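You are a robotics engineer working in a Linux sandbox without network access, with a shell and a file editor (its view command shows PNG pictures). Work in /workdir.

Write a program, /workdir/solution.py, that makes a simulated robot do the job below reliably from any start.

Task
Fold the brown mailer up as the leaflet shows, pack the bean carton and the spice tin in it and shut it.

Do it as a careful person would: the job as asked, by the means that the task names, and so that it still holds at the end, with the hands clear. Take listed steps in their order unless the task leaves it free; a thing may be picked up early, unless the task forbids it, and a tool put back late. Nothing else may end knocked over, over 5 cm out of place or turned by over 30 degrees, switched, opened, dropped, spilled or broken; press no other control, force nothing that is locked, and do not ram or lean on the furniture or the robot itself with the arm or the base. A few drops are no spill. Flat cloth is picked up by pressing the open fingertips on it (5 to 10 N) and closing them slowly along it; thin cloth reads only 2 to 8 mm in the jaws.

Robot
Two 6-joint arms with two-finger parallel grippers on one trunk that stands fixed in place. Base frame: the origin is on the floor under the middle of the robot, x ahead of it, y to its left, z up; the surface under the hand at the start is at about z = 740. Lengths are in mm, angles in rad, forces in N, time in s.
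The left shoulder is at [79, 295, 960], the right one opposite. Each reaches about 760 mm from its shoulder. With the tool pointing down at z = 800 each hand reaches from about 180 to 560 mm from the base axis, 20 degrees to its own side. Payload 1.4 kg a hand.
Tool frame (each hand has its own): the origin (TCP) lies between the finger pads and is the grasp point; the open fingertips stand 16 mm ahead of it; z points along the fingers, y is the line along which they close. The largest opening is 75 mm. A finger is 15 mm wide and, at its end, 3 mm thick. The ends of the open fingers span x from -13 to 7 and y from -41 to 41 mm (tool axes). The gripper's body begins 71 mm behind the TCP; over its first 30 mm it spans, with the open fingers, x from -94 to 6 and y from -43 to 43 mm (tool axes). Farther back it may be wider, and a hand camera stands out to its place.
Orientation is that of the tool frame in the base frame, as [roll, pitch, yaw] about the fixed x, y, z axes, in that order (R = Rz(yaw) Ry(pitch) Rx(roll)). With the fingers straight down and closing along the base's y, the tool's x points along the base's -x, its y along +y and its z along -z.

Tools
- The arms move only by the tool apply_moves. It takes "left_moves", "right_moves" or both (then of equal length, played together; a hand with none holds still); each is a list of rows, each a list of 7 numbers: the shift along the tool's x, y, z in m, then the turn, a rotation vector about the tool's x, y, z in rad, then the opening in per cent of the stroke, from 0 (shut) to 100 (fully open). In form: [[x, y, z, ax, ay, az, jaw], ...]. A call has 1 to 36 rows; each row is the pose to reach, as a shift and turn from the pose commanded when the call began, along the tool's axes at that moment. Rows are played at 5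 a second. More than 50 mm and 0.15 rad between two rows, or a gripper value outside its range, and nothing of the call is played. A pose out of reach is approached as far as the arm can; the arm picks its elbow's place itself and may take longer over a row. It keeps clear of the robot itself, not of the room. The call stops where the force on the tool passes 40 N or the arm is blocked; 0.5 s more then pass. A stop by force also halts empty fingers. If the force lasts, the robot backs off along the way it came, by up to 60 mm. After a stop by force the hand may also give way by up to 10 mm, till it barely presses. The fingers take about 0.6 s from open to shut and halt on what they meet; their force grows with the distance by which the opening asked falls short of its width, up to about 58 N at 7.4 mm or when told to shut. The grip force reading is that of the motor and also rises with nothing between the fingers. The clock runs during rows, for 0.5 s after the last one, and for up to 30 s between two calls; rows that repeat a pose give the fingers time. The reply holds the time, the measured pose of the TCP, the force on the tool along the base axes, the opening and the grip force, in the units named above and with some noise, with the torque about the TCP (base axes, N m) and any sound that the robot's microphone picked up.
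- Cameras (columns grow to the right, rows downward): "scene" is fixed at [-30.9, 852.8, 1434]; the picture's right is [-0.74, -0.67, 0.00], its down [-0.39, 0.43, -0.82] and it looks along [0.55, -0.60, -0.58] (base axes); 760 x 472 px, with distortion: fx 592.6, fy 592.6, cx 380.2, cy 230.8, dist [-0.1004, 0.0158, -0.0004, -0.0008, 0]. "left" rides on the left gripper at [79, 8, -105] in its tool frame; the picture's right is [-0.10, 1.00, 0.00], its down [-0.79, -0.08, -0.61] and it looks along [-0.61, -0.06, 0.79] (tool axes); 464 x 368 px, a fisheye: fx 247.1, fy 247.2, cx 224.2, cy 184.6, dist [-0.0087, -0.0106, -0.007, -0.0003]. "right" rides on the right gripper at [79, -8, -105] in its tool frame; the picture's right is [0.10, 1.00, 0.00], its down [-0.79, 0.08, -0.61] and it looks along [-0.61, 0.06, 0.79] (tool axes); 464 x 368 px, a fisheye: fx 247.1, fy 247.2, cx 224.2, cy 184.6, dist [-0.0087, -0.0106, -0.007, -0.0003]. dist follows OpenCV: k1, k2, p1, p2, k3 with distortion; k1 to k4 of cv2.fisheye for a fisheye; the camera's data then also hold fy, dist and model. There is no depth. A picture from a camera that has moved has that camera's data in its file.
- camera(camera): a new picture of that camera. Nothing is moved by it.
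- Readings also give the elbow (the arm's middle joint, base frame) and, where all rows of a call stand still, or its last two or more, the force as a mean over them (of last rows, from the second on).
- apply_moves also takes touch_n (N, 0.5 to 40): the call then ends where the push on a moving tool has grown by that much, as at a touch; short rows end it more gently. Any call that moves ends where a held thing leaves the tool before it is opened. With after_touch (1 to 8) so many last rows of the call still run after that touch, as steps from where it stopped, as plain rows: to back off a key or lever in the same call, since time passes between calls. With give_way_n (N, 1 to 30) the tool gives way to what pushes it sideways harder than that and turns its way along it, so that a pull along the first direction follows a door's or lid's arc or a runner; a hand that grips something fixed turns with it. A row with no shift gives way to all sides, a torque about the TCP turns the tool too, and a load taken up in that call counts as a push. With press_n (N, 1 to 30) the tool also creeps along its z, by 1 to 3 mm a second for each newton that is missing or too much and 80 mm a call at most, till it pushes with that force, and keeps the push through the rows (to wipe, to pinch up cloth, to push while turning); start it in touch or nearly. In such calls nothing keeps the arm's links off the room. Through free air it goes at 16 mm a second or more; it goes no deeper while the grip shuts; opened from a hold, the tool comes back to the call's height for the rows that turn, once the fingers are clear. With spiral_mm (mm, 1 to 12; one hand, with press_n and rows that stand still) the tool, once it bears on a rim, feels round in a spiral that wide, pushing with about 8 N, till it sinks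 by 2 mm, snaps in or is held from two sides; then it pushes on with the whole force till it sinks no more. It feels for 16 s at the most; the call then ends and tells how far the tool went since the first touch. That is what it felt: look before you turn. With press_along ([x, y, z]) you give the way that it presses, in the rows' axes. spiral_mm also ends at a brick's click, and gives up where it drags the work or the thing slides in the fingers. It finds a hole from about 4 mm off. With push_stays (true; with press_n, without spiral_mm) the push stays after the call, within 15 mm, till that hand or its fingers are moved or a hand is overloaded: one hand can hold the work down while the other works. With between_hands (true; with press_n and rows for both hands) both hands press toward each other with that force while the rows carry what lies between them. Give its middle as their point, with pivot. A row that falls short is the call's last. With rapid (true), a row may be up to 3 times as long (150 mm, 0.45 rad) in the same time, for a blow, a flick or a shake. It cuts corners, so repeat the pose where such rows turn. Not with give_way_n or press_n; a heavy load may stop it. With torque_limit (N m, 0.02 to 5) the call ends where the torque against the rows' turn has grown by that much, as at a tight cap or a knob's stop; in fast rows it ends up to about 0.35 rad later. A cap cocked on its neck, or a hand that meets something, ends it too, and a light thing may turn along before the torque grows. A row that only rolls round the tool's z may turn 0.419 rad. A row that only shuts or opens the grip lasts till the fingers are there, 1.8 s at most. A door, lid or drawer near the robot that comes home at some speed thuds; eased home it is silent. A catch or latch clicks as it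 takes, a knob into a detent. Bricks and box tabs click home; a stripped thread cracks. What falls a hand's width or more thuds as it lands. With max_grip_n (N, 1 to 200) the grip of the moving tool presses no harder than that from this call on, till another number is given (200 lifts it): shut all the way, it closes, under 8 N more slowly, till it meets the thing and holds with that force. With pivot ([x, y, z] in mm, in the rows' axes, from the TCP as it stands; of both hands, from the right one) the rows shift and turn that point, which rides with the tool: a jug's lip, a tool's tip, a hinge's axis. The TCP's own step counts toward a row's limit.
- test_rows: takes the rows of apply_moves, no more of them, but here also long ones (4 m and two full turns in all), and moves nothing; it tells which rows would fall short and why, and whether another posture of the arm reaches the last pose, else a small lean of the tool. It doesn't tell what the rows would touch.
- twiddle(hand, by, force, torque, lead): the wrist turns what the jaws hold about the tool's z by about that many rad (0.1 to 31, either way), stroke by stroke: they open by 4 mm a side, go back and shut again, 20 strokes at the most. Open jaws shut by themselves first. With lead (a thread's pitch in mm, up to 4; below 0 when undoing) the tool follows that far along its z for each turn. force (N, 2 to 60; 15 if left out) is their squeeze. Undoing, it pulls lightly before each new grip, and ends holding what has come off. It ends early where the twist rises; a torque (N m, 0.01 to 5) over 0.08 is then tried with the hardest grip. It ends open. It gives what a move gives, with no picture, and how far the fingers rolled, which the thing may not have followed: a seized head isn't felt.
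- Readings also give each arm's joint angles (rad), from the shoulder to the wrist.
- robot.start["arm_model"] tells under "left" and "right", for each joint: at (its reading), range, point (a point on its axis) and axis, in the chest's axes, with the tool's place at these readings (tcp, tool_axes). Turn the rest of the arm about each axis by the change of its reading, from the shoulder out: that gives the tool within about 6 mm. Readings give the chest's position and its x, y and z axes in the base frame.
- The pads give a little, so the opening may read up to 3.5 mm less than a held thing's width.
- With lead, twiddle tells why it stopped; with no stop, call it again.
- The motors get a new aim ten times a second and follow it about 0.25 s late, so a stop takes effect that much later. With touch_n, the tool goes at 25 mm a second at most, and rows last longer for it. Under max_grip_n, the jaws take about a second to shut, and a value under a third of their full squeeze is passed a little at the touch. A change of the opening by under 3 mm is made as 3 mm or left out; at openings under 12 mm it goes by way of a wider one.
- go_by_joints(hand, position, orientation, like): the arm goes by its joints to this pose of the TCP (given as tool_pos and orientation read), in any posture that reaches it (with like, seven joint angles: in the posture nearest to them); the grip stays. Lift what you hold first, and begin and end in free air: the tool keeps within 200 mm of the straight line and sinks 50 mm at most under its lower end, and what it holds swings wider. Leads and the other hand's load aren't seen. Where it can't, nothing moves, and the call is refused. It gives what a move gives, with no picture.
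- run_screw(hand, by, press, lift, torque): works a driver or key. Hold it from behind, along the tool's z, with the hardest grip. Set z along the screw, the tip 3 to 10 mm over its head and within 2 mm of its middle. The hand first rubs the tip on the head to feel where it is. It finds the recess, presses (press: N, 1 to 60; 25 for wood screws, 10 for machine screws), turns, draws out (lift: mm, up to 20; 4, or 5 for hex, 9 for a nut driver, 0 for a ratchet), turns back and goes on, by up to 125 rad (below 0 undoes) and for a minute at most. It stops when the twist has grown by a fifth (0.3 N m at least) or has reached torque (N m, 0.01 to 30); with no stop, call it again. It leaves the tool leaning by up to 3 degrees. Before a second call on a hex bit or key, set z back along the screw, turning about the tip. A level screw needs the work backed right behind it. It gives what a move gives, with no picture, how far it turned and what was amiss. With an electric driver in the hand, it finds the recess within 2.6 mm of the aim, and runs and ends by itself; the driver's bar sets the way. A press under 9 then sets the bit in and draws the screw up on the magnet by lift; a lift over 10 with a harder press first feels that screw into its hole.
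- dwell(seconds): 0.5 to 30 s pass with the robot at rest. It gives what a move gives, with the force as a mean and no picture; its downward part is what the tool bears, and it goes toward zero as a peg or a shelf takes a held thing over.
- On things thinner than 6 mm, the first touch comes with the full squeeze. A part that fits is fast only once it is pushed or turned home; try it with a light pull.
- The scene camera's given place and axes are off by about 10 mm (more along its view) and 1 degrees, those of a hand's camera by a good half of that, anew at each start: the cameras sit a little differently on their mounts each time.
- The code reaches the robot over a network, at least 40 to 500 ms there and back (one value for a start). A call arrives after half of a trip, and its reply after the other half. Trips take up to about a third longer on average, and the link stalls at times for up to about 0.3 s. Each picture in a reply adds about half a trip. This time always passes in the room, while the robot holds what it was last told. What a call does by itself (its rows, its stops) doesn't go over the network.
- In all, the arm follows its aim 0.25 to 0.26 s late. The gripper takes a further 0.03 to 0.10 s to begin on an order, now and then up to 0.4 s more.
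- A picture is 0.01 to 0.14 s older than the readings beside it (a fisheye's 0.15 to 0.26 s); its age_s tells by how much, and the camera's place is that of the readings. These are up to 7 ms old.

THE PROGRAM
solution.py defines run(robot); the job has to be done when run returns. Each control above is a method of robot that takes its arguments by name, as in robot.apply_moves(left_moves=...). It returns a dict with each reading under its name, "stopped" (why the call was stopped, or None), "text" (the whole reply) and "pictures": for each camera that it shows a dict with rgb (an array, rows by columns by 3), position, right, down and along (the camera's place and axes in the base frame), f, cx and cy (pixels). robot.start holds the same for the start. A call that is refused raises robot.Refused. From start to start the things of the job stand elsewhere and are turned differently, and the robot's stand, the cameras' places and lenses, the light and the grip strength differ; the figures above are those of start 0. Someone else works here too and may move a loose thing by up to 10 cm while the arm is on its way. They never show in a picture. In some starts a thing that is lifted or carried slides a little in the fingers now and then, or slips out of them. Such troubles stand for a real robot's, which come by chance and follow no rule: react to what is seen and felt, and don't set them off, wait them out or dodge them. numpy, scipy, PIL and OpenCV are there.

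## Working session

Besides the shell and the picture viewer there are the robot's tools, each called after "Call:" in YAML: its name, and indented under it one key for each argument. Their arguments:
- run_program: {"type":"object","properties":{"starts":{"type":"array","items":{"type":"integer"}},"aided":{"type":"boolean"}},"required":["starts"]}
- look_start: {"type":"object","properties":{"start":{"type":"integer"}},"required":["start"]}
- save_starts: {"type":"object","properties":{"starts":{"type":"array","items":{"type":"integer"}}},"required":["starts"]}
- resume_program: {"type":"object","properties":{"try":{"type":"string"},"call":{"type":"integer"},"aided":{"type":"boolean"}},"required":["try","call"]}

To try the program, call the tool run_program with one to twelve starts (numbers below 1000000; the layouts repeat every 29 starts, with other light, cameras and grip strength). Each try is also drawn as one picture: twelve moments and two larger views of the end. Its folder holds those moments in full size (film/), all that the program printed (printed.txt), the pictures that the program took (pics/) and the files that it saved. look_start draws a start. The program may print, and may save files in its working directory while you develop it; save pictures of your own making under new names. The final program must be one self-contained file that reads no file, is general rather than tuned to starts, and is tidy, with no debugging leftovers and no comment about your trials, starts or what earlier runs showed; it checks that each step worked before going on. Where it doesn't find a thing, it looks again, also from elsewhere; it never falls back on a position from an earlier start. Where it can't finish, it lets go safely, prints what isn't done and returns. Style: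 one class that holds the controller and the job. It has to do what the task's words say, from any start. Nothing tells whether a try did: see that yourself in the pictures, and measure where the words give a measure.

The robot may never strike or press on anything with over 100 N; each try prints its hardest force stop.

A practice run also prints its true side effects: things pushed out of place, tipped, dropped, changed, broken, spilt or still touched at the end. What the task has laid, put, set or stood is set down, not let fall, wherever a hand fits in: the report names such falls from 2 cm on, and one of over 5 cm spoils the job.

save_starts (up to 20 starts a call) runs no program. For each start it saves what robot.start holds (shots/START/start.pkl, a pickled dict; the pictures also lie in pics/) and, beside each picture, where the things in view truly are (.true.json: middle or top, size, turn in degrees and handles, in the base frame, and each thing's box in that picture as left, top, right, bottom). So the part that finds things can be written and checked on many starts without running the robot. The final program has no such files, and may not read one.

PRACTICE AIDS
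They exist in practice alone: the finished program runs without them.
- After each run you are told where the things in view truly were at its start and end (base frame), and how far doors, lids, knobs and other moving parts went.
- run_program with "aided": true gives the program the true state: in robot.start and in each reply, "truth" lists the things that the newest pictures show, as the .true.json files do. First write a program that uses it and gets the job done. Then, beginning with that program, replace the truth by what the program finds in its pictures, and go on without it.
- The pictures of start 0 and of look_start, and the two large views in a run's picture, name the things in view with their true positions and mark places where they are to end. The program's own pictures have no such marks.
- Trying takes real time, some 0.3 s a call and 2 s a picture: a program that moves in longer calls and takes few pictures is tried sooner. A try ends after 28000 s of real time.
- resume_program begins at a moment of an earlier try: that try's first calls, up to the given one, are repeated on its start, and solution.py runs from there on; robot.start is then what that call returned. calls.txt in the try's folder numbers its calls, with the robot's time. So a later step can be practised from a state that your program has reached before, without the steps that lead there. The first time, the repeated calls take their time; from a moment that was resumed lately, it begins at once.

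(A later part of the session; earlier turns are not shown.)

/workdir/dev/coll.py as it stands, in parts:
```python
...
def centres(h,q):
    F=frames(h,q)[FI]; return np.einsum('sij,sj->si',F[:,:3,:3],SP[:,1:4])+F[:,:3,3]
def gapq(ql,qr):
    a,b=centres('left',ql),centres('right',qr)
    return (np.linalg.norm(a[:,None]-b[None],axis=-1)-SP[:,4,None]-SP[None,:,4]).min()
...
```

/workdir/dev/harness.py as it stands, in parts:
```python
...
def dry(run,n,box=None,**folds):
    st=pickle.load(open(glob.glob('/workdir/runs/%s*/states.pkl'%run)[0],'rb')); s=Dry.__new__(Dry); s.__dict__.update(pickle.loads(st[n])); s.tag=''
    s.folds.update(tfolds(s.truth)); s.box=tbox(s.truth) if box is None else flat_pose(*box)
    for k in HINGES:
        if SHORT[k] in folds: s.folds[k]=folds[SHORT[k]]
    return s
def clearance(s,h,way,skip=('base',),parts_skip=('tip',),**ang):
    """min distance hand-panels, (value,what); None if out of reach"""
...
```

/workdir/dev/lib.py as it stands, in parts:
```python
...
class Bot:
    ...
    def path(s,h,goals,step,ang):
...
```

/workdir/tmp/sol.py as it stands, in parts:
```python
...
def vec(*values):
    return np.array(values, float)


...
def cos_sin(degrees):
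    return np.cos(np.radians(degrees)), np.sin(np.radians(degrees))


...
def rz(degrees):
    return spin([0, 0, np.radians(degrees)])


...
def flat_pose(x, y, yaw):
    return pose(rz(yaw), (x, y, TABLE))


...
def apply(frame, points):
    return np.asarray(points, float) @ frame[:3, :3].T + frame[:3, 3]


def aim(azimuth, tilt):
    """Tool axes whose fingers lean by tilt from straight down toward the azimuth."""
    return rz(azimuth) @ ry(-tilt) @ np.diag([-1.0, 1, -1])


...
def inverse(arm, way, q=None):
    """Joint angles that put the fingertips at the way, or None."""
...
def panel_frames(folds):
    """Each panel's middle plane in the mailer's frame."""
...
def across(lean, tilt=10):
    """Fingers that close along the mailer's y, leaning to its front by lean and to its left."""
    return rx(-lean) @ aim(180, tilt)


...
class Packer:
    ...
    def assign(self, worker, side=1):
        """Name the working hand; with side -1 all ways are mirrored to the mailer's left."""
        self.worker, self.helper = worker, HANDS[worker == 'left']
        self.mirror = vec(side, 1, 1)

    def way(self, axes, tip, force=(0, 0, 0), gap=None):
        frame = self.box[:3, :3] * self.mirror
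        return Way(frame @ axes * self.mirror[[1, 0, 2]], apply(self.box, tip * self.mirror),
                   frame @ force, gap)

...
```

```bash
cd /workdir; cat dev/box.py dev/coll.py dev/cal.py dev/vis.py dev/mont.py; cat solution.py; ls runs/093_start12 runs/093_start12/pics | head -40
```

```text
from coll import *
def mirror(P): return [(-x,y) for x,y in P[::-1]]
def both(P): return P+mirror(P)
# name: parent, point on hinge, axis, outline
PAN={'base':(None,None,None,both([(103.3,-61.6),(103.3,61.6)])),
 'front':('base',(0,-61.6),(-1,0),both([(10,-129),(100,-129),(100,-61.6)])),
 'back':('base',(0,61.7),(1,0),both([(100,61.7),(100,129.6)])),
 'lid':('back',(0,129.6),(1,0),both([(92,129.6),(92,249.3)])),
 'tuck':('lid',(0,249.3),(1,0),both([(86,249.3),(86,292),(81,304),(69,310.5)]))}
SIDE={'fear':('front',100,[(100,-128),(131,-125),(155.5,-112),(155.5,-67),(100,-66)]),
 'bear':('back',100,[(100,66),(155.5,67),(155.5,112),(131,125),(100,128)]),
 'wing':('lid',92,[(92,133),(110,140.5),(122,150),(133,162),(143,175),(149,185),(149,222),(92,243)]),
 'outer':('base',103.3,[(103.3,-62),(171.3,-62),(171.3,62),(103.3,62)]),
 'top':('outer',171.3,[(171.3,-58.5),(178,-58.5),(178,58.5),(171.3,58.5)]),
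 'inner':('top',178,[(178,-58.5),(242,-55.7),(242,-45),(245,-42),(245,-23),(242,-20),(242,20),(245,23),(245,42),(242,45),(242,55.7),(178,58.5)])}
for n,(p,x,P) in SIDE.items():
    for s,sg in (('R',1),('L',-1)): PAN[n+s]=(p+s if p in SIDE else p,(sg*x,0),(0,-sg),P if sg>0 else mirror(P))
def panels(ang):
    F={}
    for n,(p,h,a,P) in PAN.items():
        if p is None: F[n]=T(None,[0,0,1.5]); continue
        R=rv(A(*a,0)*np.radians(ang.get(n,0))); h=A(*h,0); F[n]=F[p]@T(R,h-R@h)
    return F
def pdist(P,poly):
    poly=np.array(poly,float); a=poly; b=np.roll(poly,-1,0); d=b-a; v=P[:,None,:2]-a
    t=np.clip((v*d).sum(-1)/(d*d).sum(-1),0,1); e=np.linalg.norm(v-t[...,None]*d,axis=-1).min(1)
    cr=((a[:,1]>P[:,None,1])!=(b[:,1]>P[:,None,1]))&(P[:,None,0]<a[:,0]+d[:,0]*(P[:,None,1]-a[:,1])/np.where(d[:,1]==0,1e-9,d[:,1]))
    return np.hypot(np.where(cr.sum(1)%2==1,0,e),P[:,2])-1.5
def handpts(jaw):
    g=jaw*.375; out={}; zs=np.arange(16,-57,-3.)
    xi=np.interp(-zs,[-16,-12,0,20,40,55],[3,-3.5,-15,-29,-46,-94]); th=np.interp(-zs,[-16,-11,0,10,20,40,56],[2.8,3.8,5.8,7.3,11,19.3,25])
    P=[(x,s*(g+t),z) for z,x0,t0 in zip(zs,xi,th) for x in np.linspace(x0,6.5,int((6.5-x0)/4)+2) for s in (1,-1) for t in (0,t0)]
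    P=np.array(P); out['tip']=(P[P[:,2]>4],0); out['fing']=(P[P[:,2]<=4],0)
    out['body']=(np.array([(x,y,z) for x in np.linspace(-94,6,15) for y in np.linspace(-43,43,13) for z in np.linspace(-71,-101,5) if x in(-94,6) or abs(y)==43 or z in(-71,-101)]),0)
    out['cam']=(np.array([(x,0,-120) for x in range(0,91,6)]),17); out['mot']=(np.array([(-44,0,z) for z in range(-110,-180,-10)]),30)
    return out
def check(h,G,jaw,ang,M,lim=12,q0=None):
    q,e=K[h].ik(M@G,q0)
    if e>.2: return 'UNREACH %.0f q%s'%(e,np.degrees(q).round(0))
    parts={k:(xf(G,P),r) for k,(P,r) in handpts(jaw).items()}; C=centres(h,q)
    parts['wrist']=(xf(inv(M),C[6:13]),SP[6:13,4]-3); o=[]
    for n,F in panels(ang).items():
        for k,(P,r) in parts.items():
            d=(pdist(xf(inv(F),P),PAN[n][3])-r).min()
            if d<(lim if k not in('tip','fing') else 5) : o.append('%s-%s %.0f'%(k,n,d))
    for k in ('body','cam','wrist'):
        P,r=parts[k]
        if (P[:,2]-r).min()<lim: o.append('%s-table %.0f'%(k,(P[:,2]-r).min()))
        W=xf(M,P); d=(np.hypot(np.maximum(W[:,0]-135,0),np.maximum(np.maximum(885-W[:,2],W[:,2]-925),0))-r).min()
        if d<25: o.append('%s-shelf %.0f'%(k,d))
    xm=(C[7:,0]-SP[7:,4]).min()
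    if xm<172: o.append('near-robot %.0f'%xm)
    m=np.degrees(np.minimum(q-K[h].rng[:,0],K[h].rng[:,1]-q))
    if m.min()<10: o.append('J%d lim %.0f'%(m.argmin()+1,m.min()))
    return ' | '.join(o)
from scipy.spatial import cKDTree
_gap=gap
def gap(L,R,M=np.eye(4),jl=0,jr=0):
    g=_gap(L,R,M)
    if g<-500: return g
    a,b=handpts(jl),handpts(jr)
    for P,r in a.values():
        t=cKDTree(xf(L,P))
        for Q,r2 in b.values(): g=min(g,t.query(xf(R,Q))[0].min()-r-r2-5)
    return round(g)
from lib import *
SP=np.load('/workdir/dev/spheres.npy'); FI=SP[:,0].astype(int)
_am=pickle.load(open('/workdir/shots/12/start.pkl','rb'))['arm_model']; K={h:Kin(_am[h]) for h in ('left','right')}
def frames(h,q):
    M,pt,ax=K[h].fk(q,links=True); sg=1 if h=='left' else -1
    F=[]
    for a,b_,y in ((1,2,ax[1]),(2,3,ax[2]),(3,4,ax[3])):
        x=unit(pt[b_]-pt[a]); y=unit(y-x*(x@y)); F.append(T(np.c_[x,y,np.cross(x,y)],pt[a]))
    z=M[:3,2]; x=unit(ax[4]-z*(z@ax[4])); F.append(T(np.c_[x,np.cross(z,x),z],pt[5]))
    F.append(M@np.diag([1,sg,1,1.])); return np.array(F)
def centres(h,q):
    F=frames(h,q)[FI]; return np.einsum('sij,sj->si',F[:,:3,:3],SP[:,1:4])+F[:,:3,3]
def gapq(ql,qr):
    a,b=centres('left',ql),centres('right',qr)
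    return (np.linalg.norm(a[:,None]-b[None],axis=-1)-SP[:,4,None]-SP[None,:,4]).min()
def gap(L,R,M=np.eye(4)):
    ql,e1=K['left'].ik(M@L); qr,e2=K['right'].ik(M@R)
    if e1>.2: return -1000
    if e2>.2: return -2000
    return round(gapq(ql,qr))
from vis import *
from scipy.optimize import least_squares
def twist(x): return T(rv(x[3:6]),x[:3])
def untwist(M): return np.r_[M[:3,3],logr(M[:3,:3])]
ZI=A(12,5,0,-10,-20,-30,-40); XI=A(-3.5,-11,-15.4,-22.2,-28.8,-35.5,-42.6)
ZO=A(14.5,11,5,0,-10,-20,-30,-40,-50,-56); TO=A(2.95,3.8,4.8,5.8,7.3,10.9,15.15,19.3,23.4,24.85)
def finger_model(g=37.5):
    zi=np.arange(10,-40,-2.); zo=np.arange(14,-56,-2.); P=[];Tg=[];N=[]
    for s in (1,-1):
        fi=lambda z:np.c_[np.interp(-z,-ZI,XI),0*z+s*g,z]; fo=lambda z:np.c_[0*z+6.5,s*(g+np.interp(-z,-ZO,TO)),z]
        P+=[fi(zi),fo(zo),[[5,s*(g+1),16.35]]*3]; Tg+=[fi(zi-.5)-fi(zi),fo(zo-.5)-fo(zo),[[0,.5,0]]*3]; N+=[np.tile([0,-s,0],(len(zi),1)),np.tile([0,s,0],(len(zo),1)),[[0,0,1]]*3]
    return np.concatenate(P),np.concatenate(Tg),np.concatenate(N).astype(float)
def fsearch(pic,V,C,mod,w):
    P,Tg,N=mod; uv=project(pic,xf(C,P)); tg=project(pic,xf(C,P+Tg))-uv; tg/=np.linalg.norm(tg,axis=1)[:,None]
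    m=np.c_[tg[:,1],-tg[:,0]]; m*=np.sign((m*(project(pic,xf(C,P+N))-uv)).sum(1))[:,None]
    t=np.arange(-w-1.5,w+1.6,.5); Q=uv[:,None]+m[:,None]*t[None,:,None]
    v=map_coordinates(V,[Q[...,1],Q[...,0]],order=1,mode='nearest'); g=v[:,6:]+v[:,5:-1]+v[:,4:-2]-v[:,2:-4]-v[:,1:-5]-v[:,:-6]
    k=np.argmax(g,1);i=np.arange(len(P));kk=np.clip(k,1,g.shape[1]-2);a,b,c=g[i,kk-1],g[i,kk],g[i,kk+1]
    off=t[3:-3][kk]+.5*np.clip(.5*(a-c)/np.minimum(a-2*b+c,-1e-6),-1,1)
    return uv+m*off[:,None],m,(k==kk)&(b>25)
def fit_mount(pics,nominal):
    """nominal: camera in tool. returns x with true = twist(x)@nominal"""
    V=np.median([cv2.GaussianBlur(p['rgb'].astype('f4').mean(-1),(0,0),.6) for p in pics],0); pic=pics[0]; mod=finger_model(); x=np.zeros(6)
    for w in (28,14,7,3,3):
        tgt,m,ok=fsearch(pic,V,inv(twist(x)@nominal),mod,w)
        f=lambda x:np.r_[((project(pic,xf(inv(twist(x)@nominal),mod[0]))-tgt)*m).sum(1)*ok,x/[6,6,6,.012,.012,.012]*1.5]
        r=least_squares(f,x,loss='cauchy',f_scale=max(.7,w/4),x_scale=[1,1,1,.01,.01,.01]); x=r.x
    return x,r.jac.T@r.jac,(np.abs(r.fun[:-6])[ok]<.7).sum()
def flat_info(pic,C):
    P,N=samples(HALF); uv=project(pic,xf(C,P)); H,W=pic['rgb'].shape[:2]; S,V=brown(pic)
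    ui=project(pic,xf(C,P-4*N)); uo=project(pic,xf(C,P+4*N)); g=lambda I,u: map_coordinates(I,[u[:,1],u[:,0]],order=1,cval=np.nan)
    ok=(g(S,ui)-g(S,uo)>.2)&(g(V,uo)>g(V,ui)*.9); tg=project(pic,xf(C,P+np.cross(N,[0,0,.5])))-uv; tg/=np.linalg.norm(tg,axis=1)[:,None]; m=np.c_[tg[:,1],-tg[:,0]]
    Jm=np.stack([((project(pic,xf(twist(np.eye(6)[j]*1e-4)@C,P))-uv)*m).sum(1)[ok]/1e-4 for j in range(6)],1)
    cov=inv(Jm.T@Jm/1.5**2+np.diag([1e-4]*3+[1.]*3))+np.diag([.4**2]*3+[.0015**2]*3)
    return np.linalg.cholesky(inv(cov)).T
SQ=np.radians([.7,.7,.9,1.5,2,2.5])
class Cal:
    def __init__(s,kin,nominal): s.kin=kin; s.nominal=nominal; s.dq=np.zeros(6); s.mx=np.zeros(6)
    def true(s,Tr,q,dq=None): return s.kin.fk(q+(s.dq if dq is None else dq))@inv(s.kin.fk(q))@Tr
    def cam(s,pic,q,dq=None,mx=None): return s.true(camT(pic)@inv(s.nominal),q,dq)@twist(s.mx if mx is None else mx)@s.nominal
def bundle(cals,obs,mounts,M0):
    hs=list(cals)
    def res(p):
        M=M0@T(rv([0,0,p[2]]),[p[0],p[1],0]); out=[]
        for i,h in enumerate(hs):
            dq,mx=p[3+12*i:9+12*i],p[9+12*i:15+12*i]
            out+=[dq/SQ,mounts[h][1]@(mx-mounts[h][0])]
            for pic,q,C,Lw in obs[h]: out.append(Lw@untwist(inv(cals[h].cam(pic,q,dq,mx))@M@inv(C)))
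        return np.concatenate(out)
    p0=np.concatenate([np.zeros(3)]+[np.r_[np.zeros(6),mounts[h][0]] for h in hs])
    r=least_squares(res,p0,loss='soft_l1',f_scale=1.5,x_scale=[1,1,.01]+([.01]*6+[1]*3+[.01]*3)*len(hs)); p=r.x
    for i,h in enumerate(hs): cals[h].dq,cals[h].mx=p[3+12*i:9+12*i],p[9+12*i:15+12*i]
    return M0@T(rv([0,0,p[2]]),[p[0],p[1],0]),r
def mount_obs(pics,nominal):
    x,I,n=fit_mount(pics,nominal); cov=inv(I)*.6**2+np.diag([.3**2]*3+[.002**2]*3)
    return x,np.linalg.cholesky(inv(cov)).T,n
from lib import *
from scipy.ndimage import map_coordinates
def brown(pic):
    im=cv2.GaussianBlur(pic['rgb'].astype('f4'),(0,0),.7)+4
    return np.log(im[...,0]/im[...,2]),im.mean(-1)
HALF=[(10,-129),(100,-129),None,(101,-128),(131,-125),(155.5,-112),(155.5,-67),None,(159,-62),(170,-62),None,(174,-58.5),(242,-55.7),(242,-46),None,(245,-41),(245,-24),None,(242,-18),(242,18),None,(245,24),(245,41),None,(242,46),(242,55.7),(174,58.5),None,(170,62),(159,62),None,(155.5,67),(155.5,112),(131,125),(112,127),None,(110,140.5),(122,150),(133,162),(143,175),(149,185),(149,222),(96,241.5),None,(86,254),(86,292),(81,304),(69,310.5),(0,310.5)]
def samples(half,ds=4):
    P=[];N=[]
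    for a,b in zip(half,half[1:]):
        if a is None or b is None: continue
        a,b=A(*a),A(*b);l=np.linalg.norm(b-a);n=max(1,int(l/ds));d=(b-a)/l
        for i in range(n): P.append(a+(b-a)*(i+.5)/n);N.append([d[1],-d[0]])
    P,N=np.array(P),np.array(N)
    P=np.r_[P,P*[-1,1]];N=np.r_[N,N*[-1,1]]
    return np.c_[P,0*P[:,0]+2.],np.c_[N,0*P[:,0]]
def fit_flat(pic,C,half=None,wins=(24,12,6,3,3),show=None):
    """C: box->camera"""
    P,N=samples(half or HALF); S,V=brown(pic); H,Wd=S.shape
    for w in wins:
        uv=project(pic,xf(C,P)); n=project(pic,xf(C,P+N*.5))-uv
        tg=project(pic,xf(C,P+np.cross(N,[0,0,.5])))-uv; tg/=np.linalg.norm(tg,axis=1)[:,None]
        m=np.c_[tg[:,1],-tg[:,0]]; m*=np.sign((m*n).sum(1))[:,None]
        t=np.arange(-w-3,w+3.1,.5); Q=uv[:,None]+m[:,None]*t[None,:,None]
        s=map_coordinates(S,[Q[...,1],Q[...,0]],order=1,cval=np.nan);v=map_coordinates(V,[Q[...,1],Q[...,0]],order=1,cval=np.nan)
        g=s[:,:-12]+s[:,2:-10]+s[:,4:-8]-s[:,8:-4]-s[:,10:-2]-s[:,12:]; g/=3
        g[~(v[:,12:]>v[:,:-12]*.9)]=0; g=np.nan_to_num(g)
        k=np.argmax(g*(1-.3*np.abs(t[6:-6])/w),1); i=np.arange(len(P)); kk=np.clip(k,1,g.shape[1]-2)
        a,b_,c=g[i,kk-1],g[i,kk],g[i,kk+1]; off=t[6:-6][kk]+.5*np.clip(.5*(a-c)/np.minimum(a-2*b_+c,-1e-6),-1,1)
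        ok=(b_>.15)&(k==kk); tgt=uv+m*off[:,None]
        for it in range(4):
            f=lambda x:((project(pic,xf(T(rv(x[3:]),x[:3])@C,P[ok]))-tgt[ok])*m[ok]).sum(1)
            r=f(np.zeros(6)); Jm=np.stack([(f(np.eye(6)[j]*1e-4)-r)/1e-4 for j in range(6)],1)
            wt=1/(1+(r/max(.7,w/4))**2)
            x=-np.linalg.solve(Jm.T@(Jm*wt[:,None])+np.diag([1e-2]*3+[3e2]*3),Jm.T@(wt*r)); C=T(rv(x[3:]),x[:3])@C
    return C,int((np.abs(r)<1).sum()),float(np.median(np.abs(r)))
def rect(pic,C,s=3,x0=-260,x1=260,y0=-145,y1=325,z=2.):
    X,Y=np.meshgrid(np.arange(x0,x1,1/s),np.arange(y1,y0,-1/s)); Pc=xf(C,np.stack([X,Y,0*X+z],-1))
    uv=project(pic,Pc).astype('f4'); return cv2.remap(pic['rgb'][...,::-1].copy(),uv[...,0],uv[...,1],cv2.INTER_CUBIC)
import sys,cv2,glob,numpy as np
# mont.py run pattern scale cols [from] [to]
run,pat,sc,cols=sys.argv[1],sys.argv[2],float(sys.argv[3]),int(sys.argv[4])
d=glob.glob('/workdir/runs/%s*'%run)[0]
fs=sorted(f for p in pat.split(',') for f in glob.glob(d+'/'+p))
a=int(sys.argv[5]) if len(sys.argv)>5 else 0; z=int(sys.argv[6]) if len(sys.argv)>6 else None
fs=fs[a:z]; ims=[]
for f in fs:
    i=cv2.imread(f); i=cv2.resize(i,None,fx=sc,fy=sc,interpolation=cv2.INTER_CUBIC if sc>1 else cv2.INTER_AREA)
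    if ('left' in f or 'right' in f) and '/pics/' in f: i=i[::-1,::-1].copy()
    cv2.putText(i,f.split('/')[-1][:-4],(5,18),0,.6,(0,0,255),2); ims.append(i)
H=max(i.shape[0] for i in ims);W=max(i.shape[1] for i in ims)
ims=[cv2.copyMakeBorder(i,0,H-i.shape[0],0,W-i.shape[1],0) for i in ims]
while len(ims)%cols: ims.append(ims[0]*0)
cv2.imwrite('/workdir/tmp/m.png',np.vstack([np.hstack(ims[i:i+cols]) for i in range(0,len(ims),cols)]))
import sys; sys.path.insert(0,'/workdir/dev')
from harness import *
def job(s):
    P=along(-10,27)
    def hold(hand,side):
        s.assign(hand,side)
        s.jump(s.worker,s.way(along(45,10),(230,0,120)))
        s.jump(s.helper,s.way(P,(-150,-40,140))); s.help(s.way(P,(-42,-25,110)))
        s.pin(P,-42,-8,20); s.peek()
    def free():
        s.unpin(20); s.help(s.way(P,(-42,-25,110)),s.way(P,(-150,-40,140))); s.peek()
    for hand,side in (('left',-1),('right',1)):
        if side>0: hold(hand,side)
        for i in range(3*(side>0)):
            s.pry(along(0,25),(242,-8),(-1,0),(103.3,0),7,1.8,40); s.peek(); f=s.folds
            if 142*np.sin(np.radians(f['outer',side]))+74*np.sin(np.radians(f['ridge',side]))+67*np.sin(np.radians(f['inner',side]))>7: break
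        s.roll_side(); s.work(s.way(along(0,25),(230,-8,130)))
        free(); s.status('rolled',show=True)
def run(robot): guard(resume(robot,'090',278),job)
runs/093_start12:
calls.txt
film
film.png
printed.txt
shots.pkl
sol.py
solution.py
states.pkl
trace.txtls: cannot access 'runs/093_start12/pics': No such file or directory
```

View /workdir/start0/pics/000_scene.png

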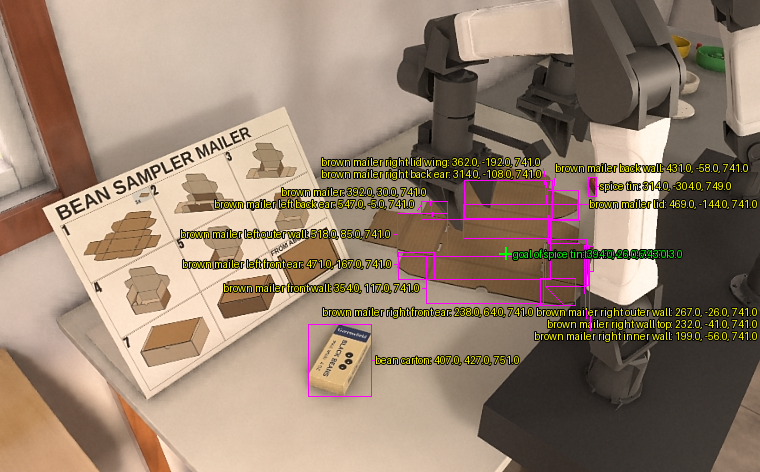

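View /workdir/runs/093_start12/film.png

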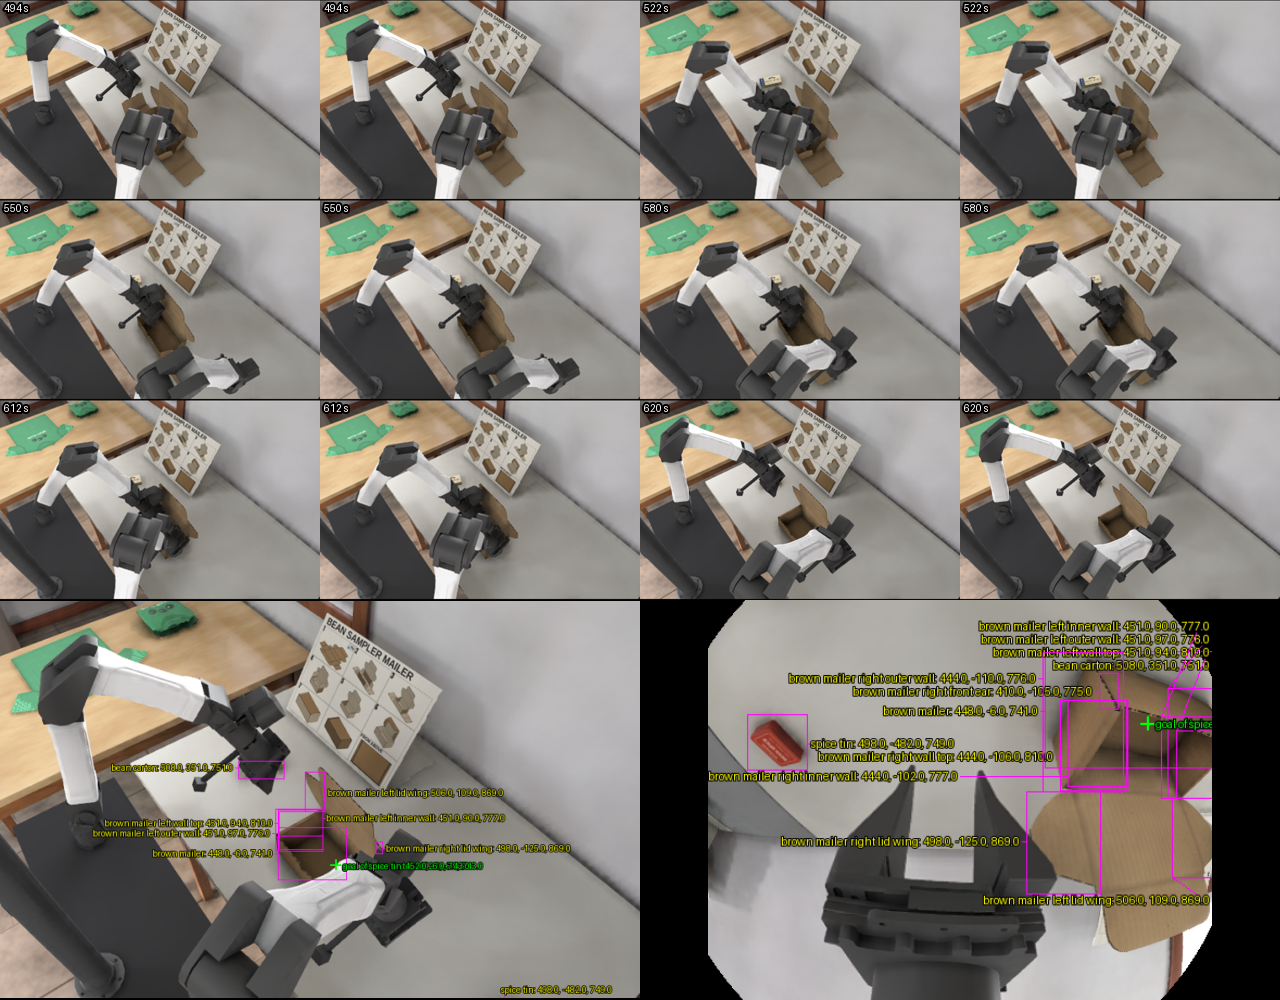

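```bash
cd /workdir; cat runs/093_start12/printed.txt | tail -20; tail -5 runs/093_start12/calls.txt; cat dev/lib.py | head -90; python3 -c "
import pickle
st=pickle.load(open('runs/093_start12/states.pkl','rb'))
import sys; sys.path.insert(0,'dev')
print(sorted(st)[-3:])
d=pickle.loads(st[335])
for k,v in d['truth'].items(): print(k,v)
"
```

```text
  [283] ['stopped in row 7 (left hand): the held thing left the tool; the commanded pose is now the measured one']
  [288] ['stopped in row 2 (left hand): the held thing left the tool; the commanded pose is now the measured one']
  [289] ['stopped in row 2 (left hand): the held thing left the tool; the commanded pose is now the measured one']
  [294] ['heard: click, click']
[299] rolled l(228 -54 128.8) F(1 2 0) g36.1/0 | 437 -6 741 -97 fearR=80 innerL=95 bearR=79 topL=84 fearL=90 outerL=90 front=88 bearL=90 back=88 lid=10
  [328] ['stopped in row 2 (right hand): the held thing left the tool; the commanded pose is now the measured one']
  [330] ['heard: click, click']
[335] rolled r(229 -43 128.6) F(-1 2 0) g36.5/0 | 448 -6 741 -92 innerR=99 topR=81 outerR=90 fearR=90 innerL=95 bearR=90 topL=84 fearL=90 outerL=90 front=89 bearL=90 back=89 lid=8
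[335] end l(-156 -40 138.6) F(1 3 -0) r(229 -43 128.6) F(-1 2 0) g36.5/0 | 448 -6 741 -92 innerR=99 topR=81 outerR=90 fearR=90 innerL=95 bearR=90 topL=84 fearL=90 outerL=90 front=89 bearL=90 back=89 lid=8
331 611.7 s apply_moves
332 613.5 s apply_moves
333 615.6 s apply_moves
334 617.5 s apply_moves
335 620.1 s apply_moves
import numpy as np, pickle, time, cv2
from scipy.spatial.transform import Rotation as Rot
np.set_printoptions(precision=2,suppress=True,linewidth=160)
A=lambda *a: np.array(a,float)
def unit(v): v=np.asarray(v,float); return v/np.linalg.norm(v)
def rv(v): return cv2.Rodrigues(np.asarray(v,float))[0]
def logr(R): return Rot.from_matrix(R).as_rotvec()
def rpy2R(o): return Rot.from_euler('xyz',o).as_matrix()
def R2rpy(R): return Rot.from_matrix(R).as_euler('xyz')
def Rz(d): return rv([0,0,np.radians(d)])
def Rx(d): return rv([np.radians(d),0,0])
def Ry(d): return rv([0,np.radians(d),0])
DOWN=np.diag([-1.,1,-1])
def T(R=None,p=None):
    M=np.eye(4)
    if R is not None: M[:3,:3]=R
    if p is not None: M[:3,3]=p
    return M
inv=np.linalg.inv
def tool(z,x):
    z=unit(z); x=np.asarray(x,float); x=unit(x-z*(x@z)); return np.c_[x,np.cross(z,x),z]
J=[0,1,3,4,5,6]
class Kin:
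    def __init__(s,m,chest=(0,0,960)):
        s.at=np.array(m['at'])[J]; s.rng=np.array(m['range'])[J]
        s.pt=np.array(m['point'])[J]+chest; s.ax=np.array([unit(m['axis'][j]) for j in J])
        U,_,V=np.linalg.svd(np.array(m['tool_axes']).T)
        s.T0=T(U@V,np.array(m['tcp'])+chest)
    def fk(s,q,jac=False,links=False):
        M=np.eye(4); ax=[];pt=[];L=[]
        for i in range(6):
            ax.append(M[:3,:3]@s.ax[i]); pt.append(M[:3,:3]@s.pt[i]+M[:3,3])
            R=rv(s.ax[i]*(q[i]-s.at[i])); M=M@T(R,s.pt[i]-R@s.pt[i])
        M=M@s.T0
        if links: return M,np.array(pt),np.array(ax)
        if not jac: return M
        ax=np.array(ax);pt=np.array(pt)
        return M,np.r_[np.cross(ax,M[:3,3]-pt).T,ax.T]
    def ik(s,G,q=None,n=60):
        if q is None:
            q=A(0,.7,1.4,1.,1.57,0)
            d=G[:2,3]-s.pt[0,:2]; q[0]=np.arctan2(d[1],d[0])*s.ax[0,2]
        q=q.copy(); W=A(1,1,1,200,200,200)
        for i in range(n):
            M,Jm=s.fk(q,True); e=np.r_[G[:3,3]-M[:3,3],logr(G[:3,:3]@M[:3,:3].T)]*W
            if np.linalg.norm(e)<.05: break
            Jm=Jm*W[:,None]
            dq=np.linalg.solve(Jm.T@Jm+25*np.eye(6),Jm.T@e); dq*=min(1,.4/np.abs(dq).max())
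            q=np.clip(q+dq,s.rng[:,0],s.rng[:,1])
        return q,np.linalg.norm(e)
def project(pic,Pc):
    Pc=np.asarray(Pc,float); d=pic['dist']
    if pic['model']=='fisheye':
        r=np.hypot(Pc[...,0],Pc[...,1])+1e-9; th=np.arctan2(r,Pc[...,2]); t2=th*th
        k=th*(1+t2*(d[0]+t2*(d[1]+t2*(d[2]+t2*d[3]))))/r
        return np.stack([pic['f']*k*Pc[...,0]+pic['cx'],pic['fy']*k*Pc[...,1]+pic['cy']],-1)
    x=Pc[...,0]/Pc[...,2];y=Pc[...,1]/Pc[...,2];r2=x*x+y*y;k=1+r2*(d[0]+r2*(d[1]+r2*d[4]))
    return np.stack([pic['f']*(x*k+2*d[2]*x*y+d[3]*(r2+2*x*x))+pic['cx'],pic['fy']*(y*k+d[2]*(r2+2*y*y)+2*d[3]*x*y)+pic['cy']],-1)
def rays(pic,uv):
    uv=np.asarray(uv,float); x=(uv[...,0]-pic['cx'])/pic['f'];y=(uv[...,1]-pic['cy'])/pic['fy'];d=pic['dist']
    if pic['model']=='fisheye':
        td=np.hypot(x,y)+1e-9; th=td.copy()
        for _ in range(8): t2=th*th; th=td/(1+t2*(d[0]+t2*(d[1]+t2*(d[2]+t2*d[3]))))
        return np.stack([np.sin(th)*x/td,np.sin(th)*y/td,np.cos(th)],-1)
    a,b=x.copy(),y.copy()
    for _ in range(8):
        r2=a*a+b*b;k=1+r2*(d[0]+r2*(d[1]+r2*d[4]))
        a,b=(x-2*d[2]*a*b-d[3]*(r2+2*a*a))/k,(y-d[2]*(r2+2*b*b)-2*d[3]*a*b)/k
    v=np.stack([a,b,np.ones_like(a)],-1); return v/np.linalg.norm(v,axis=-1,keepdims=True)
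def camT(pic):
    U,_,V=np.linalg.svd(np.c_[pic['right'],pic['down'],pic['along']]); return T(U@V,pic['position'])
def xf(M,P): return np.asarray(P,float)@M[:3,:3].T+M[:3,3]
class Bot:
    def __init__(s,robot):
        s.r=robot; s.last=robot.start; s.log=[]; s.truth={}; s.n=0
        if 'arm_model' in robot.start: am=robot.start['arm_model']
        else: am=pickle.load(open('/workdir/shots/0/start.pkl','rb'))['arm_model']
        s.kin={h:Kin(am[h]) for h in ('left','right')}
        s.cmd={h:s.pose(h) for h in s.kin}; s.jaw={h:min(100,s.last[h+'_finger_gap']/.75) for h in s.kin}
        s.note(robot.start,'start',{})
    def note(s,r,name,kw):
        for t in r.get('truth',[]) or []: s.truth[t['name'].replace('brown mailer ','')]=t
        if 't' in r: s.last=r
        s.log.append((name,kw,r,{h:s.cmd[h].copy() for h in s.cmd}))
    def call(s,name,**kw):
        r=getattr(s.r,name)(**kw); s.n+=1; s.note(r,name,kw); return r
    def save(s,n='log.pkl'): pickle.dump(s.log,open(n,'wb'))
    def pose(s,h): return T(rpy2R(s.last[h+'_orientation']),s.last[h+'_tool_pos'])
    def q(s,h): return np.array(s.last[h+'_joint angles'])[J]
    def force(s,h): return np.array(s.last.get(h+'_mean force',s.last[h+'_wrist_force']))
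[333, 334, 335]
brown mailer {'name': 'brown mailer', 'centre': [448.0, -6.0, 741.0], 'size': [206.0, 123.0, 3.0], 'yaw': -92.0, 'tilt': 0, 'foot_top_z': [740.0, 743.0]}
bean carton {'name': 'bean carton', 'centre': [508.0, 351.0, 751.0], 'size': [110.0, 55.0, 23.0], 'yaw': -21.0, 'tilt': 0, 'foot_top_z': [740.0, 763.0]}
inside {'name': 'brown mailer inside', 'top': [452.0, -6.0, 743.0], 'size': [162.0, 96.0], 'yaw': -92.0}
spice tin {'name': 'spice tin', 'centre': [498.0, -482.0, 749.0], 'size': [76.0, 50.0, 18.0], 'yaw': -167.0, 'tilt': 0, 'foot_top_z': [740.0, 758.0]}
right inner wall {'name': 'brown mailer right inner wall', 'centre': [444.0, -102.0, 777.0], 'handles': [[444.0, -102.0, 751.0]], 'moves': 'turns', 'axis': [-1.0, 0.04, 0.0], 'pivot': [444.0, -103.0, 811.0], 'now': 98.7, 'shut_open': [90.0, 0.0]}
right wall top {'name': 'brown mailer right wall top', 'centre': [444.0, -106.0, 810.0], 'moves': 'turns', 'axis': [-1.0, 0.04, 0.0], 'pivot': [444.0, -110.0, 810.0], 'now': 80.6, 'shut_open': [90.0, 0.0]}
right outer wall {'name': 'brown mailer right outer wall', 'centre': [444.0, -110.0, 776.0], 'moves': 'turns', 'axis': [-1.0, 0.04, 0.0], 'pivot': [444.0, -109.0, 741.0], 'now': 89.7, 'shut_open': [90.0, 0.0]}
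right front ear {'name': 'brown mailer right front ear', 'centre': [410.0, -105.0, 775.0], 'handles': [[432.0, -106.0, 771.0]], 'moves': 'turns', 'axis': [-0.01, 0.0, 1.0], 'pivot': [382.0, -104.0, 776.0], 'now': 89.5, 'shut_open': [90.0, 0.0]}
left inner wall {'name': 'brown mailer left inner wall', 'centre': [451.0, 90.0, 777.0], 'handles': [[451.0, 90.0, 751.0]], 'moves': 'turns', 'axis': [1.0, -0.04, 0.0], 'pivot': [451.0, 91.0, 810.0], 'now': 95.1, 'shut_open': [90.0, 0.0]}
right back ear {'name': 'brown mailer right back ear', 'centre': [478.0, -107.0, 775.0], 'handles': [[457.0, -107.0, 771.0]], 'moves': 'turns', 'axis': [-0.01, 0.0, -1.0], 'pivot': [506.0, -108.0, 776.0], 'now': 89.6, 'shut_open': [90.0, 0.0]}
left wall top {'name': 'brown mailer left wall top', 'centre': [451.0, 94.0, 810.0], 'moves': 'turns', 'axis': [1.0, -0.04, 0.0], 'pivot': [451.0, 98.0, 810.0], 'now': 84.3, 'shut_open': [90.0, 0.0]}
left front ear {'name': 'brown mailer left front ear', 'centre': [417.0, 95.0, 775.0], 'handles': [[439.0, 95.0, 771.0]], 'moves': 'turns', 'axis': [0.01, 0.0, -1.0], 'pivot': [389.0, 96.0, 776.0], 'now': 89.5, 'shut_open': [90.0, 0.0]}
left outer wall {'name': 'brown mailer left outer wall', 'centre': [451.0, 97.0, 776.0], 'moves': 'turns', 'axis': [1.0, -0.04, 0.0], 'pivot': [451.0, 97.0, 741.0], 'now': 89.6, 'shut_open': [90.0, 0.0]}
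front wall {'name': 'brown mailer front wall', 'centre': [386.0, -4.0, 775.0], 'moves': 'turns', 'axis': [0.04, 1.0, 0.0], 'pivot': [386.0, -4.0, 741.0], 'now': 89.2, 'shut_open': [90.0, 0.0]}
left back ear {'name': 'brown mailer left back ear', 'centre': [486.0, 93.0, 775.0], 'handles': [[464.0, 94.0, 771.0]], 'moves': 'turns', 'axis': [0.01, 0.0, 1.0], 'pivot': [513.0, 91.0, 776.0], 'now': 89.5, 'shut_open': [90.0, 0.0]}
back wall {'name': 'brown mailer back wall', 'centre': [510.0, -8.0, 776.0], 'moves': 'turns', 'axis': [-0.04, -1.0, 0.0], 'pivot': [509.0, -8.0, 741.0], 'now': 89.2, 'shut_open': [90.0, 0.0]}
left lid wing {'name': 'brown mailer left lid wing', 'centre': [506.0, 109.0, 869.0], 'handles': [[505.0, 135.0, 882.0]], 'moves': 'turns', 'axis': [-0.13, 0.0, 0.99], 'pivot': [506.0, 84.0, 867.0], 'now': 0.0, 'shut_open': [90.0, 0.0]}
lid {'name': 'brown mailer lid', 'centre': [502.0, -8.0, 869.0], 'moves': 'turns', 'axis': [-0.04, -1.0, 0.0], 'pivot': [510.0, -8.0, 809.0], 'now': 8.4, 'shut_open': [90.0, 0.0]}
tuck flap {'name': 'brown mailer tuck flap', 'centre': [481.0, -11.0, 958.0], 'handles': [[478.0, -11.0, 981.0]], 'moves': 'turns', 'axis': [-0.12, -0.99, 0.0], 'pivot': [486.0, -12.0, 928.0], 'now': 0.8, 'shut_open': [90.0, 0.0]}
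right lid wing {'name': 'brown mailer right lid wing', 'centre': [498.0, -125.0, 869.0], 'handles': [[495.0, -151.0, 882.0]], 'moves': 'turns', 'axis': [0.13, 0.0, -0.99], 'pivot': [499.0, -100.0, 867.0], 'now': -0.1, 'shut_open': [90.0, 0.0]}
```

```bash
cd /workdir/tmp; cat > k2.py <<'EOF'
import sys; sys.path.insert(0,'/workdir/dev')
from harness import *
import coll, itertools
s=dry('093',335); s.assign('right')
def tuckway(s,tau,lid,g,flip,r,xg):
    f=dict(s.folds); f['lid']=lid; f['tuck']=tau; F=panel_frames(f)['tuck']
    c,sn=cos_sin(g); z=vec(-c,-sn,0); y=vec(0,0,flip); R=F[:3,:3]@np.c_[np.cross(y,z),y,z]
    return s.way(R,apply(F,(xg,249.3+r,0)),gap=4)
res=[]
for box in [(430,0,-90),(430,0,-110),(430,0,-130),(470,0,-110),(470,0,-130),(470,60,-110),(470,60,-130),(430,80,-110),(430,80,-130),(430,80,-150),(470,-60,-120),(430,-60,-115)]:
    s.box=flat_pose(*box); best=[]
    for g,flip in itertools.product((0,12,25,38),(1,-1)):
        o=[]
        for tau in (0,45,90,120,140):
            lid=np.interp(tau,[0,90],[8,0])
            (v,w),q=clearance(s,'right',tuckway(s,tau,lid,g,flip,38,60),skip=('base','tuck'),lid=lid,tuck=tau)
            o.append((v,w,tau))
            if v<-20: break
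        best.append((min(o),g,flip))
    best.sort(reverse=True); print(box,best[:3])
EOF
python3 k2.py
```

```text
(430, 0, -90) [((-99, 'unreach', 120), 38, -1), ((-99, 'unreach', 120), 25, -1), ((-99, 'unreach', 120), 12, 1)]
(430, 0, -110) [((-99, 'unreach', 90), 38, 1), ((-99, 'unreach', 90), 25, 1), ((-99, 'unreach', 90), 12, 1)]
(430, 0, -130) [((-24, 'trunk', 45), 12, 1), ((-26, 'trunk', 45), 25, 1), ((-99, 'unreach', 90), 38, 1)]
(470, 0, -110) [((-99, 'unreach', 90), 38, 1), ((-99, 'unreach', 90), 25, 1), ((-99, 'unreach', 90), 12, 1)]
(470, 0, -130) [((-99, 'unreach', 120), 38, 1), ((-99, 'unreach', 90), 25, 1), ((-99, 'unreach', 90), 12, 1)]
(470, 60, -110) [((-99, 'unreach', 120), 38, 1), ((-99, 'unreach', 120), 25, 1), ((-99, 'unreach', 120), 12, 1)]
(470, 60, -130) [((-99, 'unreach', 120), 38, 1), ((-99, 'unreach', 120), 25, 1), ((-99, 'unreach', 90), 12, 1)]
(430, 80, -110) [((-99, 'unreach', 120), 38, 1), ((-99, 'unreach', 90), 25, 1), ((-99, 'unreach', 90), 12, 1)]
(430, 80, -130) [((-23, 'trunk', 90), 38, 1), ((-23, 'trunk', 90), 25, 1), ((-99, 'unreach', 90), 12, 1)]
(430, 80, -150) [((-21, 'trunk', 0), 12, 1), ((-25, 'trunk', 90), 38, 1), ((-26, 'trunk', 0), 0, 1)]
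(470, -60, -120) [((-99, 'unreach', 90), 38, 1), ((-99, 'unreach', 90), 25, 1), ((-99, 'unreach', 90), 12, 1)]
(430, -60, -115) [((-99, 'unreach', 90), 38, 1), ((-99, 'unreach', 90), 25, 1), ((-99, 'unreach', 90), 12, 1)]
```

```bash
cd /workdir/tmp; cat > k3.py <<'EOF'
exec(open('k2.py').read().split('res=[]')[0])
import copy
arm=copy.deepcopy(s.arms['right']); print(np.degrees(arm.limits).T); arm.limits=arm.limits*0+[-9,9]
for box in [(470,0,-130),(470,60,-110),(500,0,-150)]:
  s.box=flat_pose(*box)
  for g,flip in ((0,1),(0,-1),(25,1)):
    q=None; print(box,g,flip)
    for tau in (0,45,90,120,140):
        w=tuckway(s,tau,0,g,flip,38,60); q=inverse(arm,w,q)
        print('   ',tau,None if q is None else np.degrees(q),None if q is None else (coll.centres('right',q)[7:,0]-coll.SP[7:,4]).min().round())
EOF
python3 k3.py
```

```text
[[-148.  -88.    2.  -88.    2. -118.]
 [ 173.  118.  175.   88.  178.  118.]]
(470, 0, -130) 0 1
    0 [ 13.  14. 142. -66.  53.   1.] 234.0
    45 [ 24.  15. 151. -76.  64. -44.] 197.0
    90 [ 29.  33. 153. -97.  69. -89.] 193.0
    120 [  26.   47.  150. -107.   66. -119.] 204.0
    140 [  23.   54.  145. -110.   63. -139.] 217.0
(470, 0, -130) 0 -1
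    0 [ 14.  39. 143. -92.  54. 181.] 250.0
    45 [ 12.  38. 142. -90.  52. 136.] 255.0
    90 [ 12.  37. 142. -88.  52.  91.] 256.0
    120 [ 12.  35. 142. -87.  52.  61.] 254.0
    140 [ 12.  34. 142. -87.  52.  41.] 252.0
(470, 0, -130) 25 1
    0 [ 17.   6. 121.  -7.  60. -15.] 254.0
    45 [ 36.   2. 140. -35.  93. -46.] 182.0
    90 [ 45.  34. 149. -92. 110. -89.] 170.0
    120 [  41.   61.  140. -123.  103. -120.] 188.0
    140 [  34.   74.  130. -132.   91. -137.] 212.0
(470, 60, -110) 0 1
    0 [ 16.  29. 119. -58.  36.   1.] 314.0
    45 [ 22.  26. 132. -68.  42. -44.] 265.0
    90 [ 25.  38. 137. -85.  45. -89.] 252.0
    120 [  23.   49.  133.  -92.   43. -119.] 266.0
    140 [  21.   55.  128.  -93.   41. -139.] 284.0
(470, 60, -110) 0 -1
    0 [ 16.  47. 119. -76.  36. 181.] 324.0
    45 [ 15.  47. 118. -74.  35. 136.] 330.0
    90 [ 15.  45. 117. -73.  35.  91.] 332.0
    120 [ 15.  44. 118. -72.  35.  61.] 331.0
    140 [ 15.  43. 118. -72.  35.  41.] 328.0
(470, 60, -110) 25 1
    0 [ 20.  24.  96.   7.  46. -26.] 330.0
    45 [ 32.  12. 128. -32.  71. -53.] 231.0
    90 [ 39.  36. 141. -87.  84. -89.] 208.0
    120 [  36.   61.  131. -114.   78. -114.] 233.0
    140 [  31.   73.  118. -121.   69. -129.] 266.0
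(500, 0, -150) 0 1
    0 [ 25.  10. 147. -68.  85.   1.] 199.0
    45 [ 37.  17. 148. -75.  97. -44.] 181.0
    90 [ 42.  35. 147. -92. 102. -89.] 181.0
    120 [  40.   47.  145. -103.  100. -119.] 190.0
    140 [  36.   54.  144. -108.   96. -139.] 197.0
(500, 0, -150) 0 -1
    0 [ 25.  38. 148. -96.  85. 181.] 216.0
    45 [ 24.  37. 148. -95.  84. 136.] 219.0
    90 [ 23.  35. 148. -93.  83.  91.] 219.0
    120 [ 23.  33. 149. -92.  83.  61.] 217.0
    140 [ 24.  32. 149. -91.  84.  41.] 216.0
(500, 0, -150) 25 1
    0 [ 25.   2. 126. -13.  85.  -1.] 224.0
    45 [ 45.  10. 130. -30. 121. -36.] 188.0
    90 [ 52.  39. 133. -81. 137. -89.] 182.0
    120 [  49.   62.  127. -115.  130. -127.] 199.0
    140 [  44.   74.  121. -127.  119. -147.] 213.0
```

```bash
cd /workdir/tmp; cat > k4.py <<'EOF'
import sys; sys.path.insert(0,'/workdir/dev')
from harness import *
import coll, itertools
s=dry('093',335); s.assign('right')
def tuckway(s,tau,lid,g,flip,r,xg,psi=None,gap=4):
    f=dict(s.folds); f['lid']=lid; f['tuck']=tau; F=panel_frames(f)['tuck']; f['tuck']=tau if psi is None else psi-lid; G=panel_frames(f)['tuck']
    c,sn=cos_sin(g); z=vec(-sn,-c,0); y=vec(0,0,flip); R=G[:3,:3]@np.c_[np.cross(y,z),y,z]
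    return s.way(R,apply(F,(xg,249.3+r,0))+G[:3,2]*(gap/2-2),gap=gap)
for box in [(430,0,-90),(450,0,-90),(430,0,-105)]:
    s.box=flat_pose(*box); best=[]
    H={}
    for nm,ax,tip in (('fw',across(0,0)@np.eye(3),(-50,-61.6,3)),('fw25',rz(180)@across(0,-25),(-50,-61.6,3)),('fw25b',aim(0,25),(-45,-61.6,3)),('fw25c',aim(0,25)@rz(180),(-45,-61.6,3)),('side',aim(0,0)@rz(90),(-100,-20,3)),('side2',aim(0,0)@rz(-90),(-100,-20,3))):
        c,q=clearance(s,'left',s.way(ax,tip,gap=4),skip=('base','front','innerL','outerL','topL','fearL','bearL') if 'side' in nm else ('base','front')); print('  helper',nm,c); 
        if q is not None: H[nm]=q
    for g,flip,psi in itertools.product((0,20,35,50),(1,-1),(60,75)):
        o=[];gaps={k:999 for k in H}
        for tau,lid,ps,gap,r in ((0,8,None,4,35),(35,0,None,4,35),(psi+8,-8,None,4,35),(100,-5,psi,30,45),(140,-10,psi,30,45)):
            (v,w),q=clearance(s,'right',tuckway(s,tau,lid,g,flip,r,45,ps,gap),skip=('base','tuck'),lid=lid,tuck=tau)
            o.append((v,w,tau))
            if q is None: break
            for k in H: gaps[k]=min(gaps[k],round(coll.gapq(H[k],q)))
        if min(o)[0]>-20: print(box,g,flip,psi,min(o),gaps)
EOF
python3 k4.py
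```

```text
  helper fw (-99, 'unreach')
  helper fw25 (6, 'body-innerR')
  helper fw25b (17, 'body-topL')
  helper fw25c (-3, 'limit')
  helper side (-99, 'unreach')
  helper side2 (-27, 'wrist-tuck')
(430, 0, -90) 20 1 60 (10, 'limit', 0) {'fw25': -33, 'fw25b': -6, 'fw25c': -2, 'side2': 48}
(430, 0, -90) 20 1 75 (10, 'limit', 0) {'fw25': -38, 'fw25b': 8, 'fw25c': 1, 'side2': 48}
(430, 0, -90) 20 -1 60 (2, 'limit', 0) {'fw25': -34, 'fw25b': 38, 'fw25c': 46, 'side2': 83}
(430, 0, -90) 20 -1 75 (2, 'limit', 0) {'fw25': -31, 'fw25b': 31, 'fw25c': 28, 'side2': 84}
(430, 0, -90) 35 1 60 (24, 'trunk', 100) {'fw25': -34, 'fw25b': 26, 'fw25c': 31, 'side2': 73}
(430, 0, -90) 35 1 75 (12, 'limit', 140) {'fw25': -32, 'fw25b': 9, 'fw25c': 29, 'side2': 73}
(430, 0, -90) 35 -1 60 (5, 'limit', 0) {'fw25': -30, 'fw25b': 49, 'fw25c': 76, 'side2': 87}
(430, 0, -90) 35 -1 75 (5, 'limit', 0) {'fw25': -23, 'fw25b': 49, 'fw25c': 64, 'side2': 88}
(430, 0, -90) 50 1 60 (26, 'limit', 100) {'fw25': -34, 'fw25b': 43, 'fw25c': 63, 'side2': 80}
(430, 0, -90) 50 1 75 (7, 'limit', 140) {'fw25': -41, 'fw25b': 38, 'fw25c': 60, 'side2': 80}
(430, 0, -90) 50 -1 60 (6, 'limit', 0) {'fw25': -26, 'fw25b': 53, 'fw25c': 95, 'side2': 90}
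(430, 0, -90) 50 -1 75 (6, 'fing-wingR', 140) {'fw25': -29, 'fw25b': 53, 'fw25c': 94, 'side2': 91}
  helper fw (-99, 'unreach')
  helper fw25 (2, 'limit')
  helper fw25b (17, 'body-topL')
  helper fw25c (-1, 'fing-fearL')
  helper side (-99, 'unreach')
  helper side2 (-27, 'wrist-tuck')
(450, 0, -90) 0 -1 60 (-4, 'limit', 0) {'fw25': -30, 'fw25b': -16, 'fw25c': 21, 'side2': 37}
(450, 0, -90) 0 -1 75 (-4, 'limit', 0) {'fw25': -36, 'fw25b': -11, 'fw25c': -3, 'side2': 37}
(450, 0, -90) 20 1 60 (4, 'limit', 0) {'fw25': -33, 'fw25b': -4, 'fw25c': -2, 'side2': 47}
(450, 0, -90) 20 1 75 (4, 'limit', 0) {'fw25': -38, 'fw25b': 8, 'fw25c': 1, 'side2': 48}
(450, 0, -90) 20 -1 60 (3, 'limit', 0) {'fw25': -34, 'fw25b': 37, 'fw25c': 46, 'side2': 84}
(450, 0, -90) 20 -1 75 (3, 'limit', 0) {'fw25': -31, 'fw25b': 31, 'fw25c': 28, 'side2': 84}
(450, 0, -90) 35 1 60 (21, 'limit', 0) {'fw25': -33, 'fw25b': 27, 'fw25c': 31, 'side2': 73}
(450, 0, -90) 35 1 75 (14, 'limit', 140) {'fw25': -36, 'fw25b': 9, 'fw25c': 29, 'side2': 73}
(450, 0, -90) 35 -1 60 (6, 'limit', 0) {'fw25': -29, 'fw25b': 50, 'fw25c': 76, 'side2': 88}
(450, 0, -90) 35 -1 75 (6, 'limit', 0) {'fw25': -23, 'fw25b': 51, 'fw25c': 64, 'side2': 88}
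(450, 0, -90) 50 1 60 (30, 'limit', 100) {'fw25': -36, 'fw25b': 44, 'fw25c': 63, 'side2': 80}
(450, 0, -90) 50 1 75 (10, 'limit', 140) {'fw25': -41, 'fw25b': 38, 'fw25c': 60, 'side2': 80}
(450, 0, -90) 50 -1 60 (6, 'limit', 0) {'fw25': -26, 'fw25b': 54, 'fw25c': 95, 'side2': 92}
(450, 0, -90) 50 -1 75 (6, 'fing-wingR', 140) {'fw25': -29, 'fw25b': 54, 'fw25c': 94, 'side2': 92}
  helper fw (-1, 'fing-fearL')
  helper fw25 (6, 'body-innerR')
  helper fw25b (10, 'wrist-tuck')
  helper fw25c (-1, 'fing-fearL')
  helper side (-99, 'unreach')
  helper side2 (-28, 'wrist-tuck')
(430, 0, -105) 20 1 60 (17, 'limit', 0) {'fw': 7, 'fw25': -39, 'fw25b': 1, 'fw25c': -2, 'side2': 42}
(430, 0, -105) 20 1 75 (6, 'trunk', 100) {'fw': -3, 'fw25': -41, 'fw25b': 2, 'fw25c': 1, 'side2': 47}
(430, 0, -105) 35 1 60 (8, 'trunk', 100) {'fw': 18, 'fw25': -33, 'fw25b': 33, 'fw25c': 31, 'side2': 74}
(430, 0, -105) 35 1 75 (0, 'trunk', 100) {'fw': 1, 'fw25': -28, 'fw25b': 9, 'fw25c': 29, 'side2': 74}
(430, 0, -105) 50 1 60 (9, 'trunk', 100) {'fw': 29, 'fw25': -37, 'fw25b': 48, 'fw25c': 63, 'side2': 81}
(430, 0, -105) 50 1 75 (4, 'limit', 140) {'fw': 7, 'fw25': -38, 'fw25b': 38, 'fw25c': 60, 'side2': 81}
```

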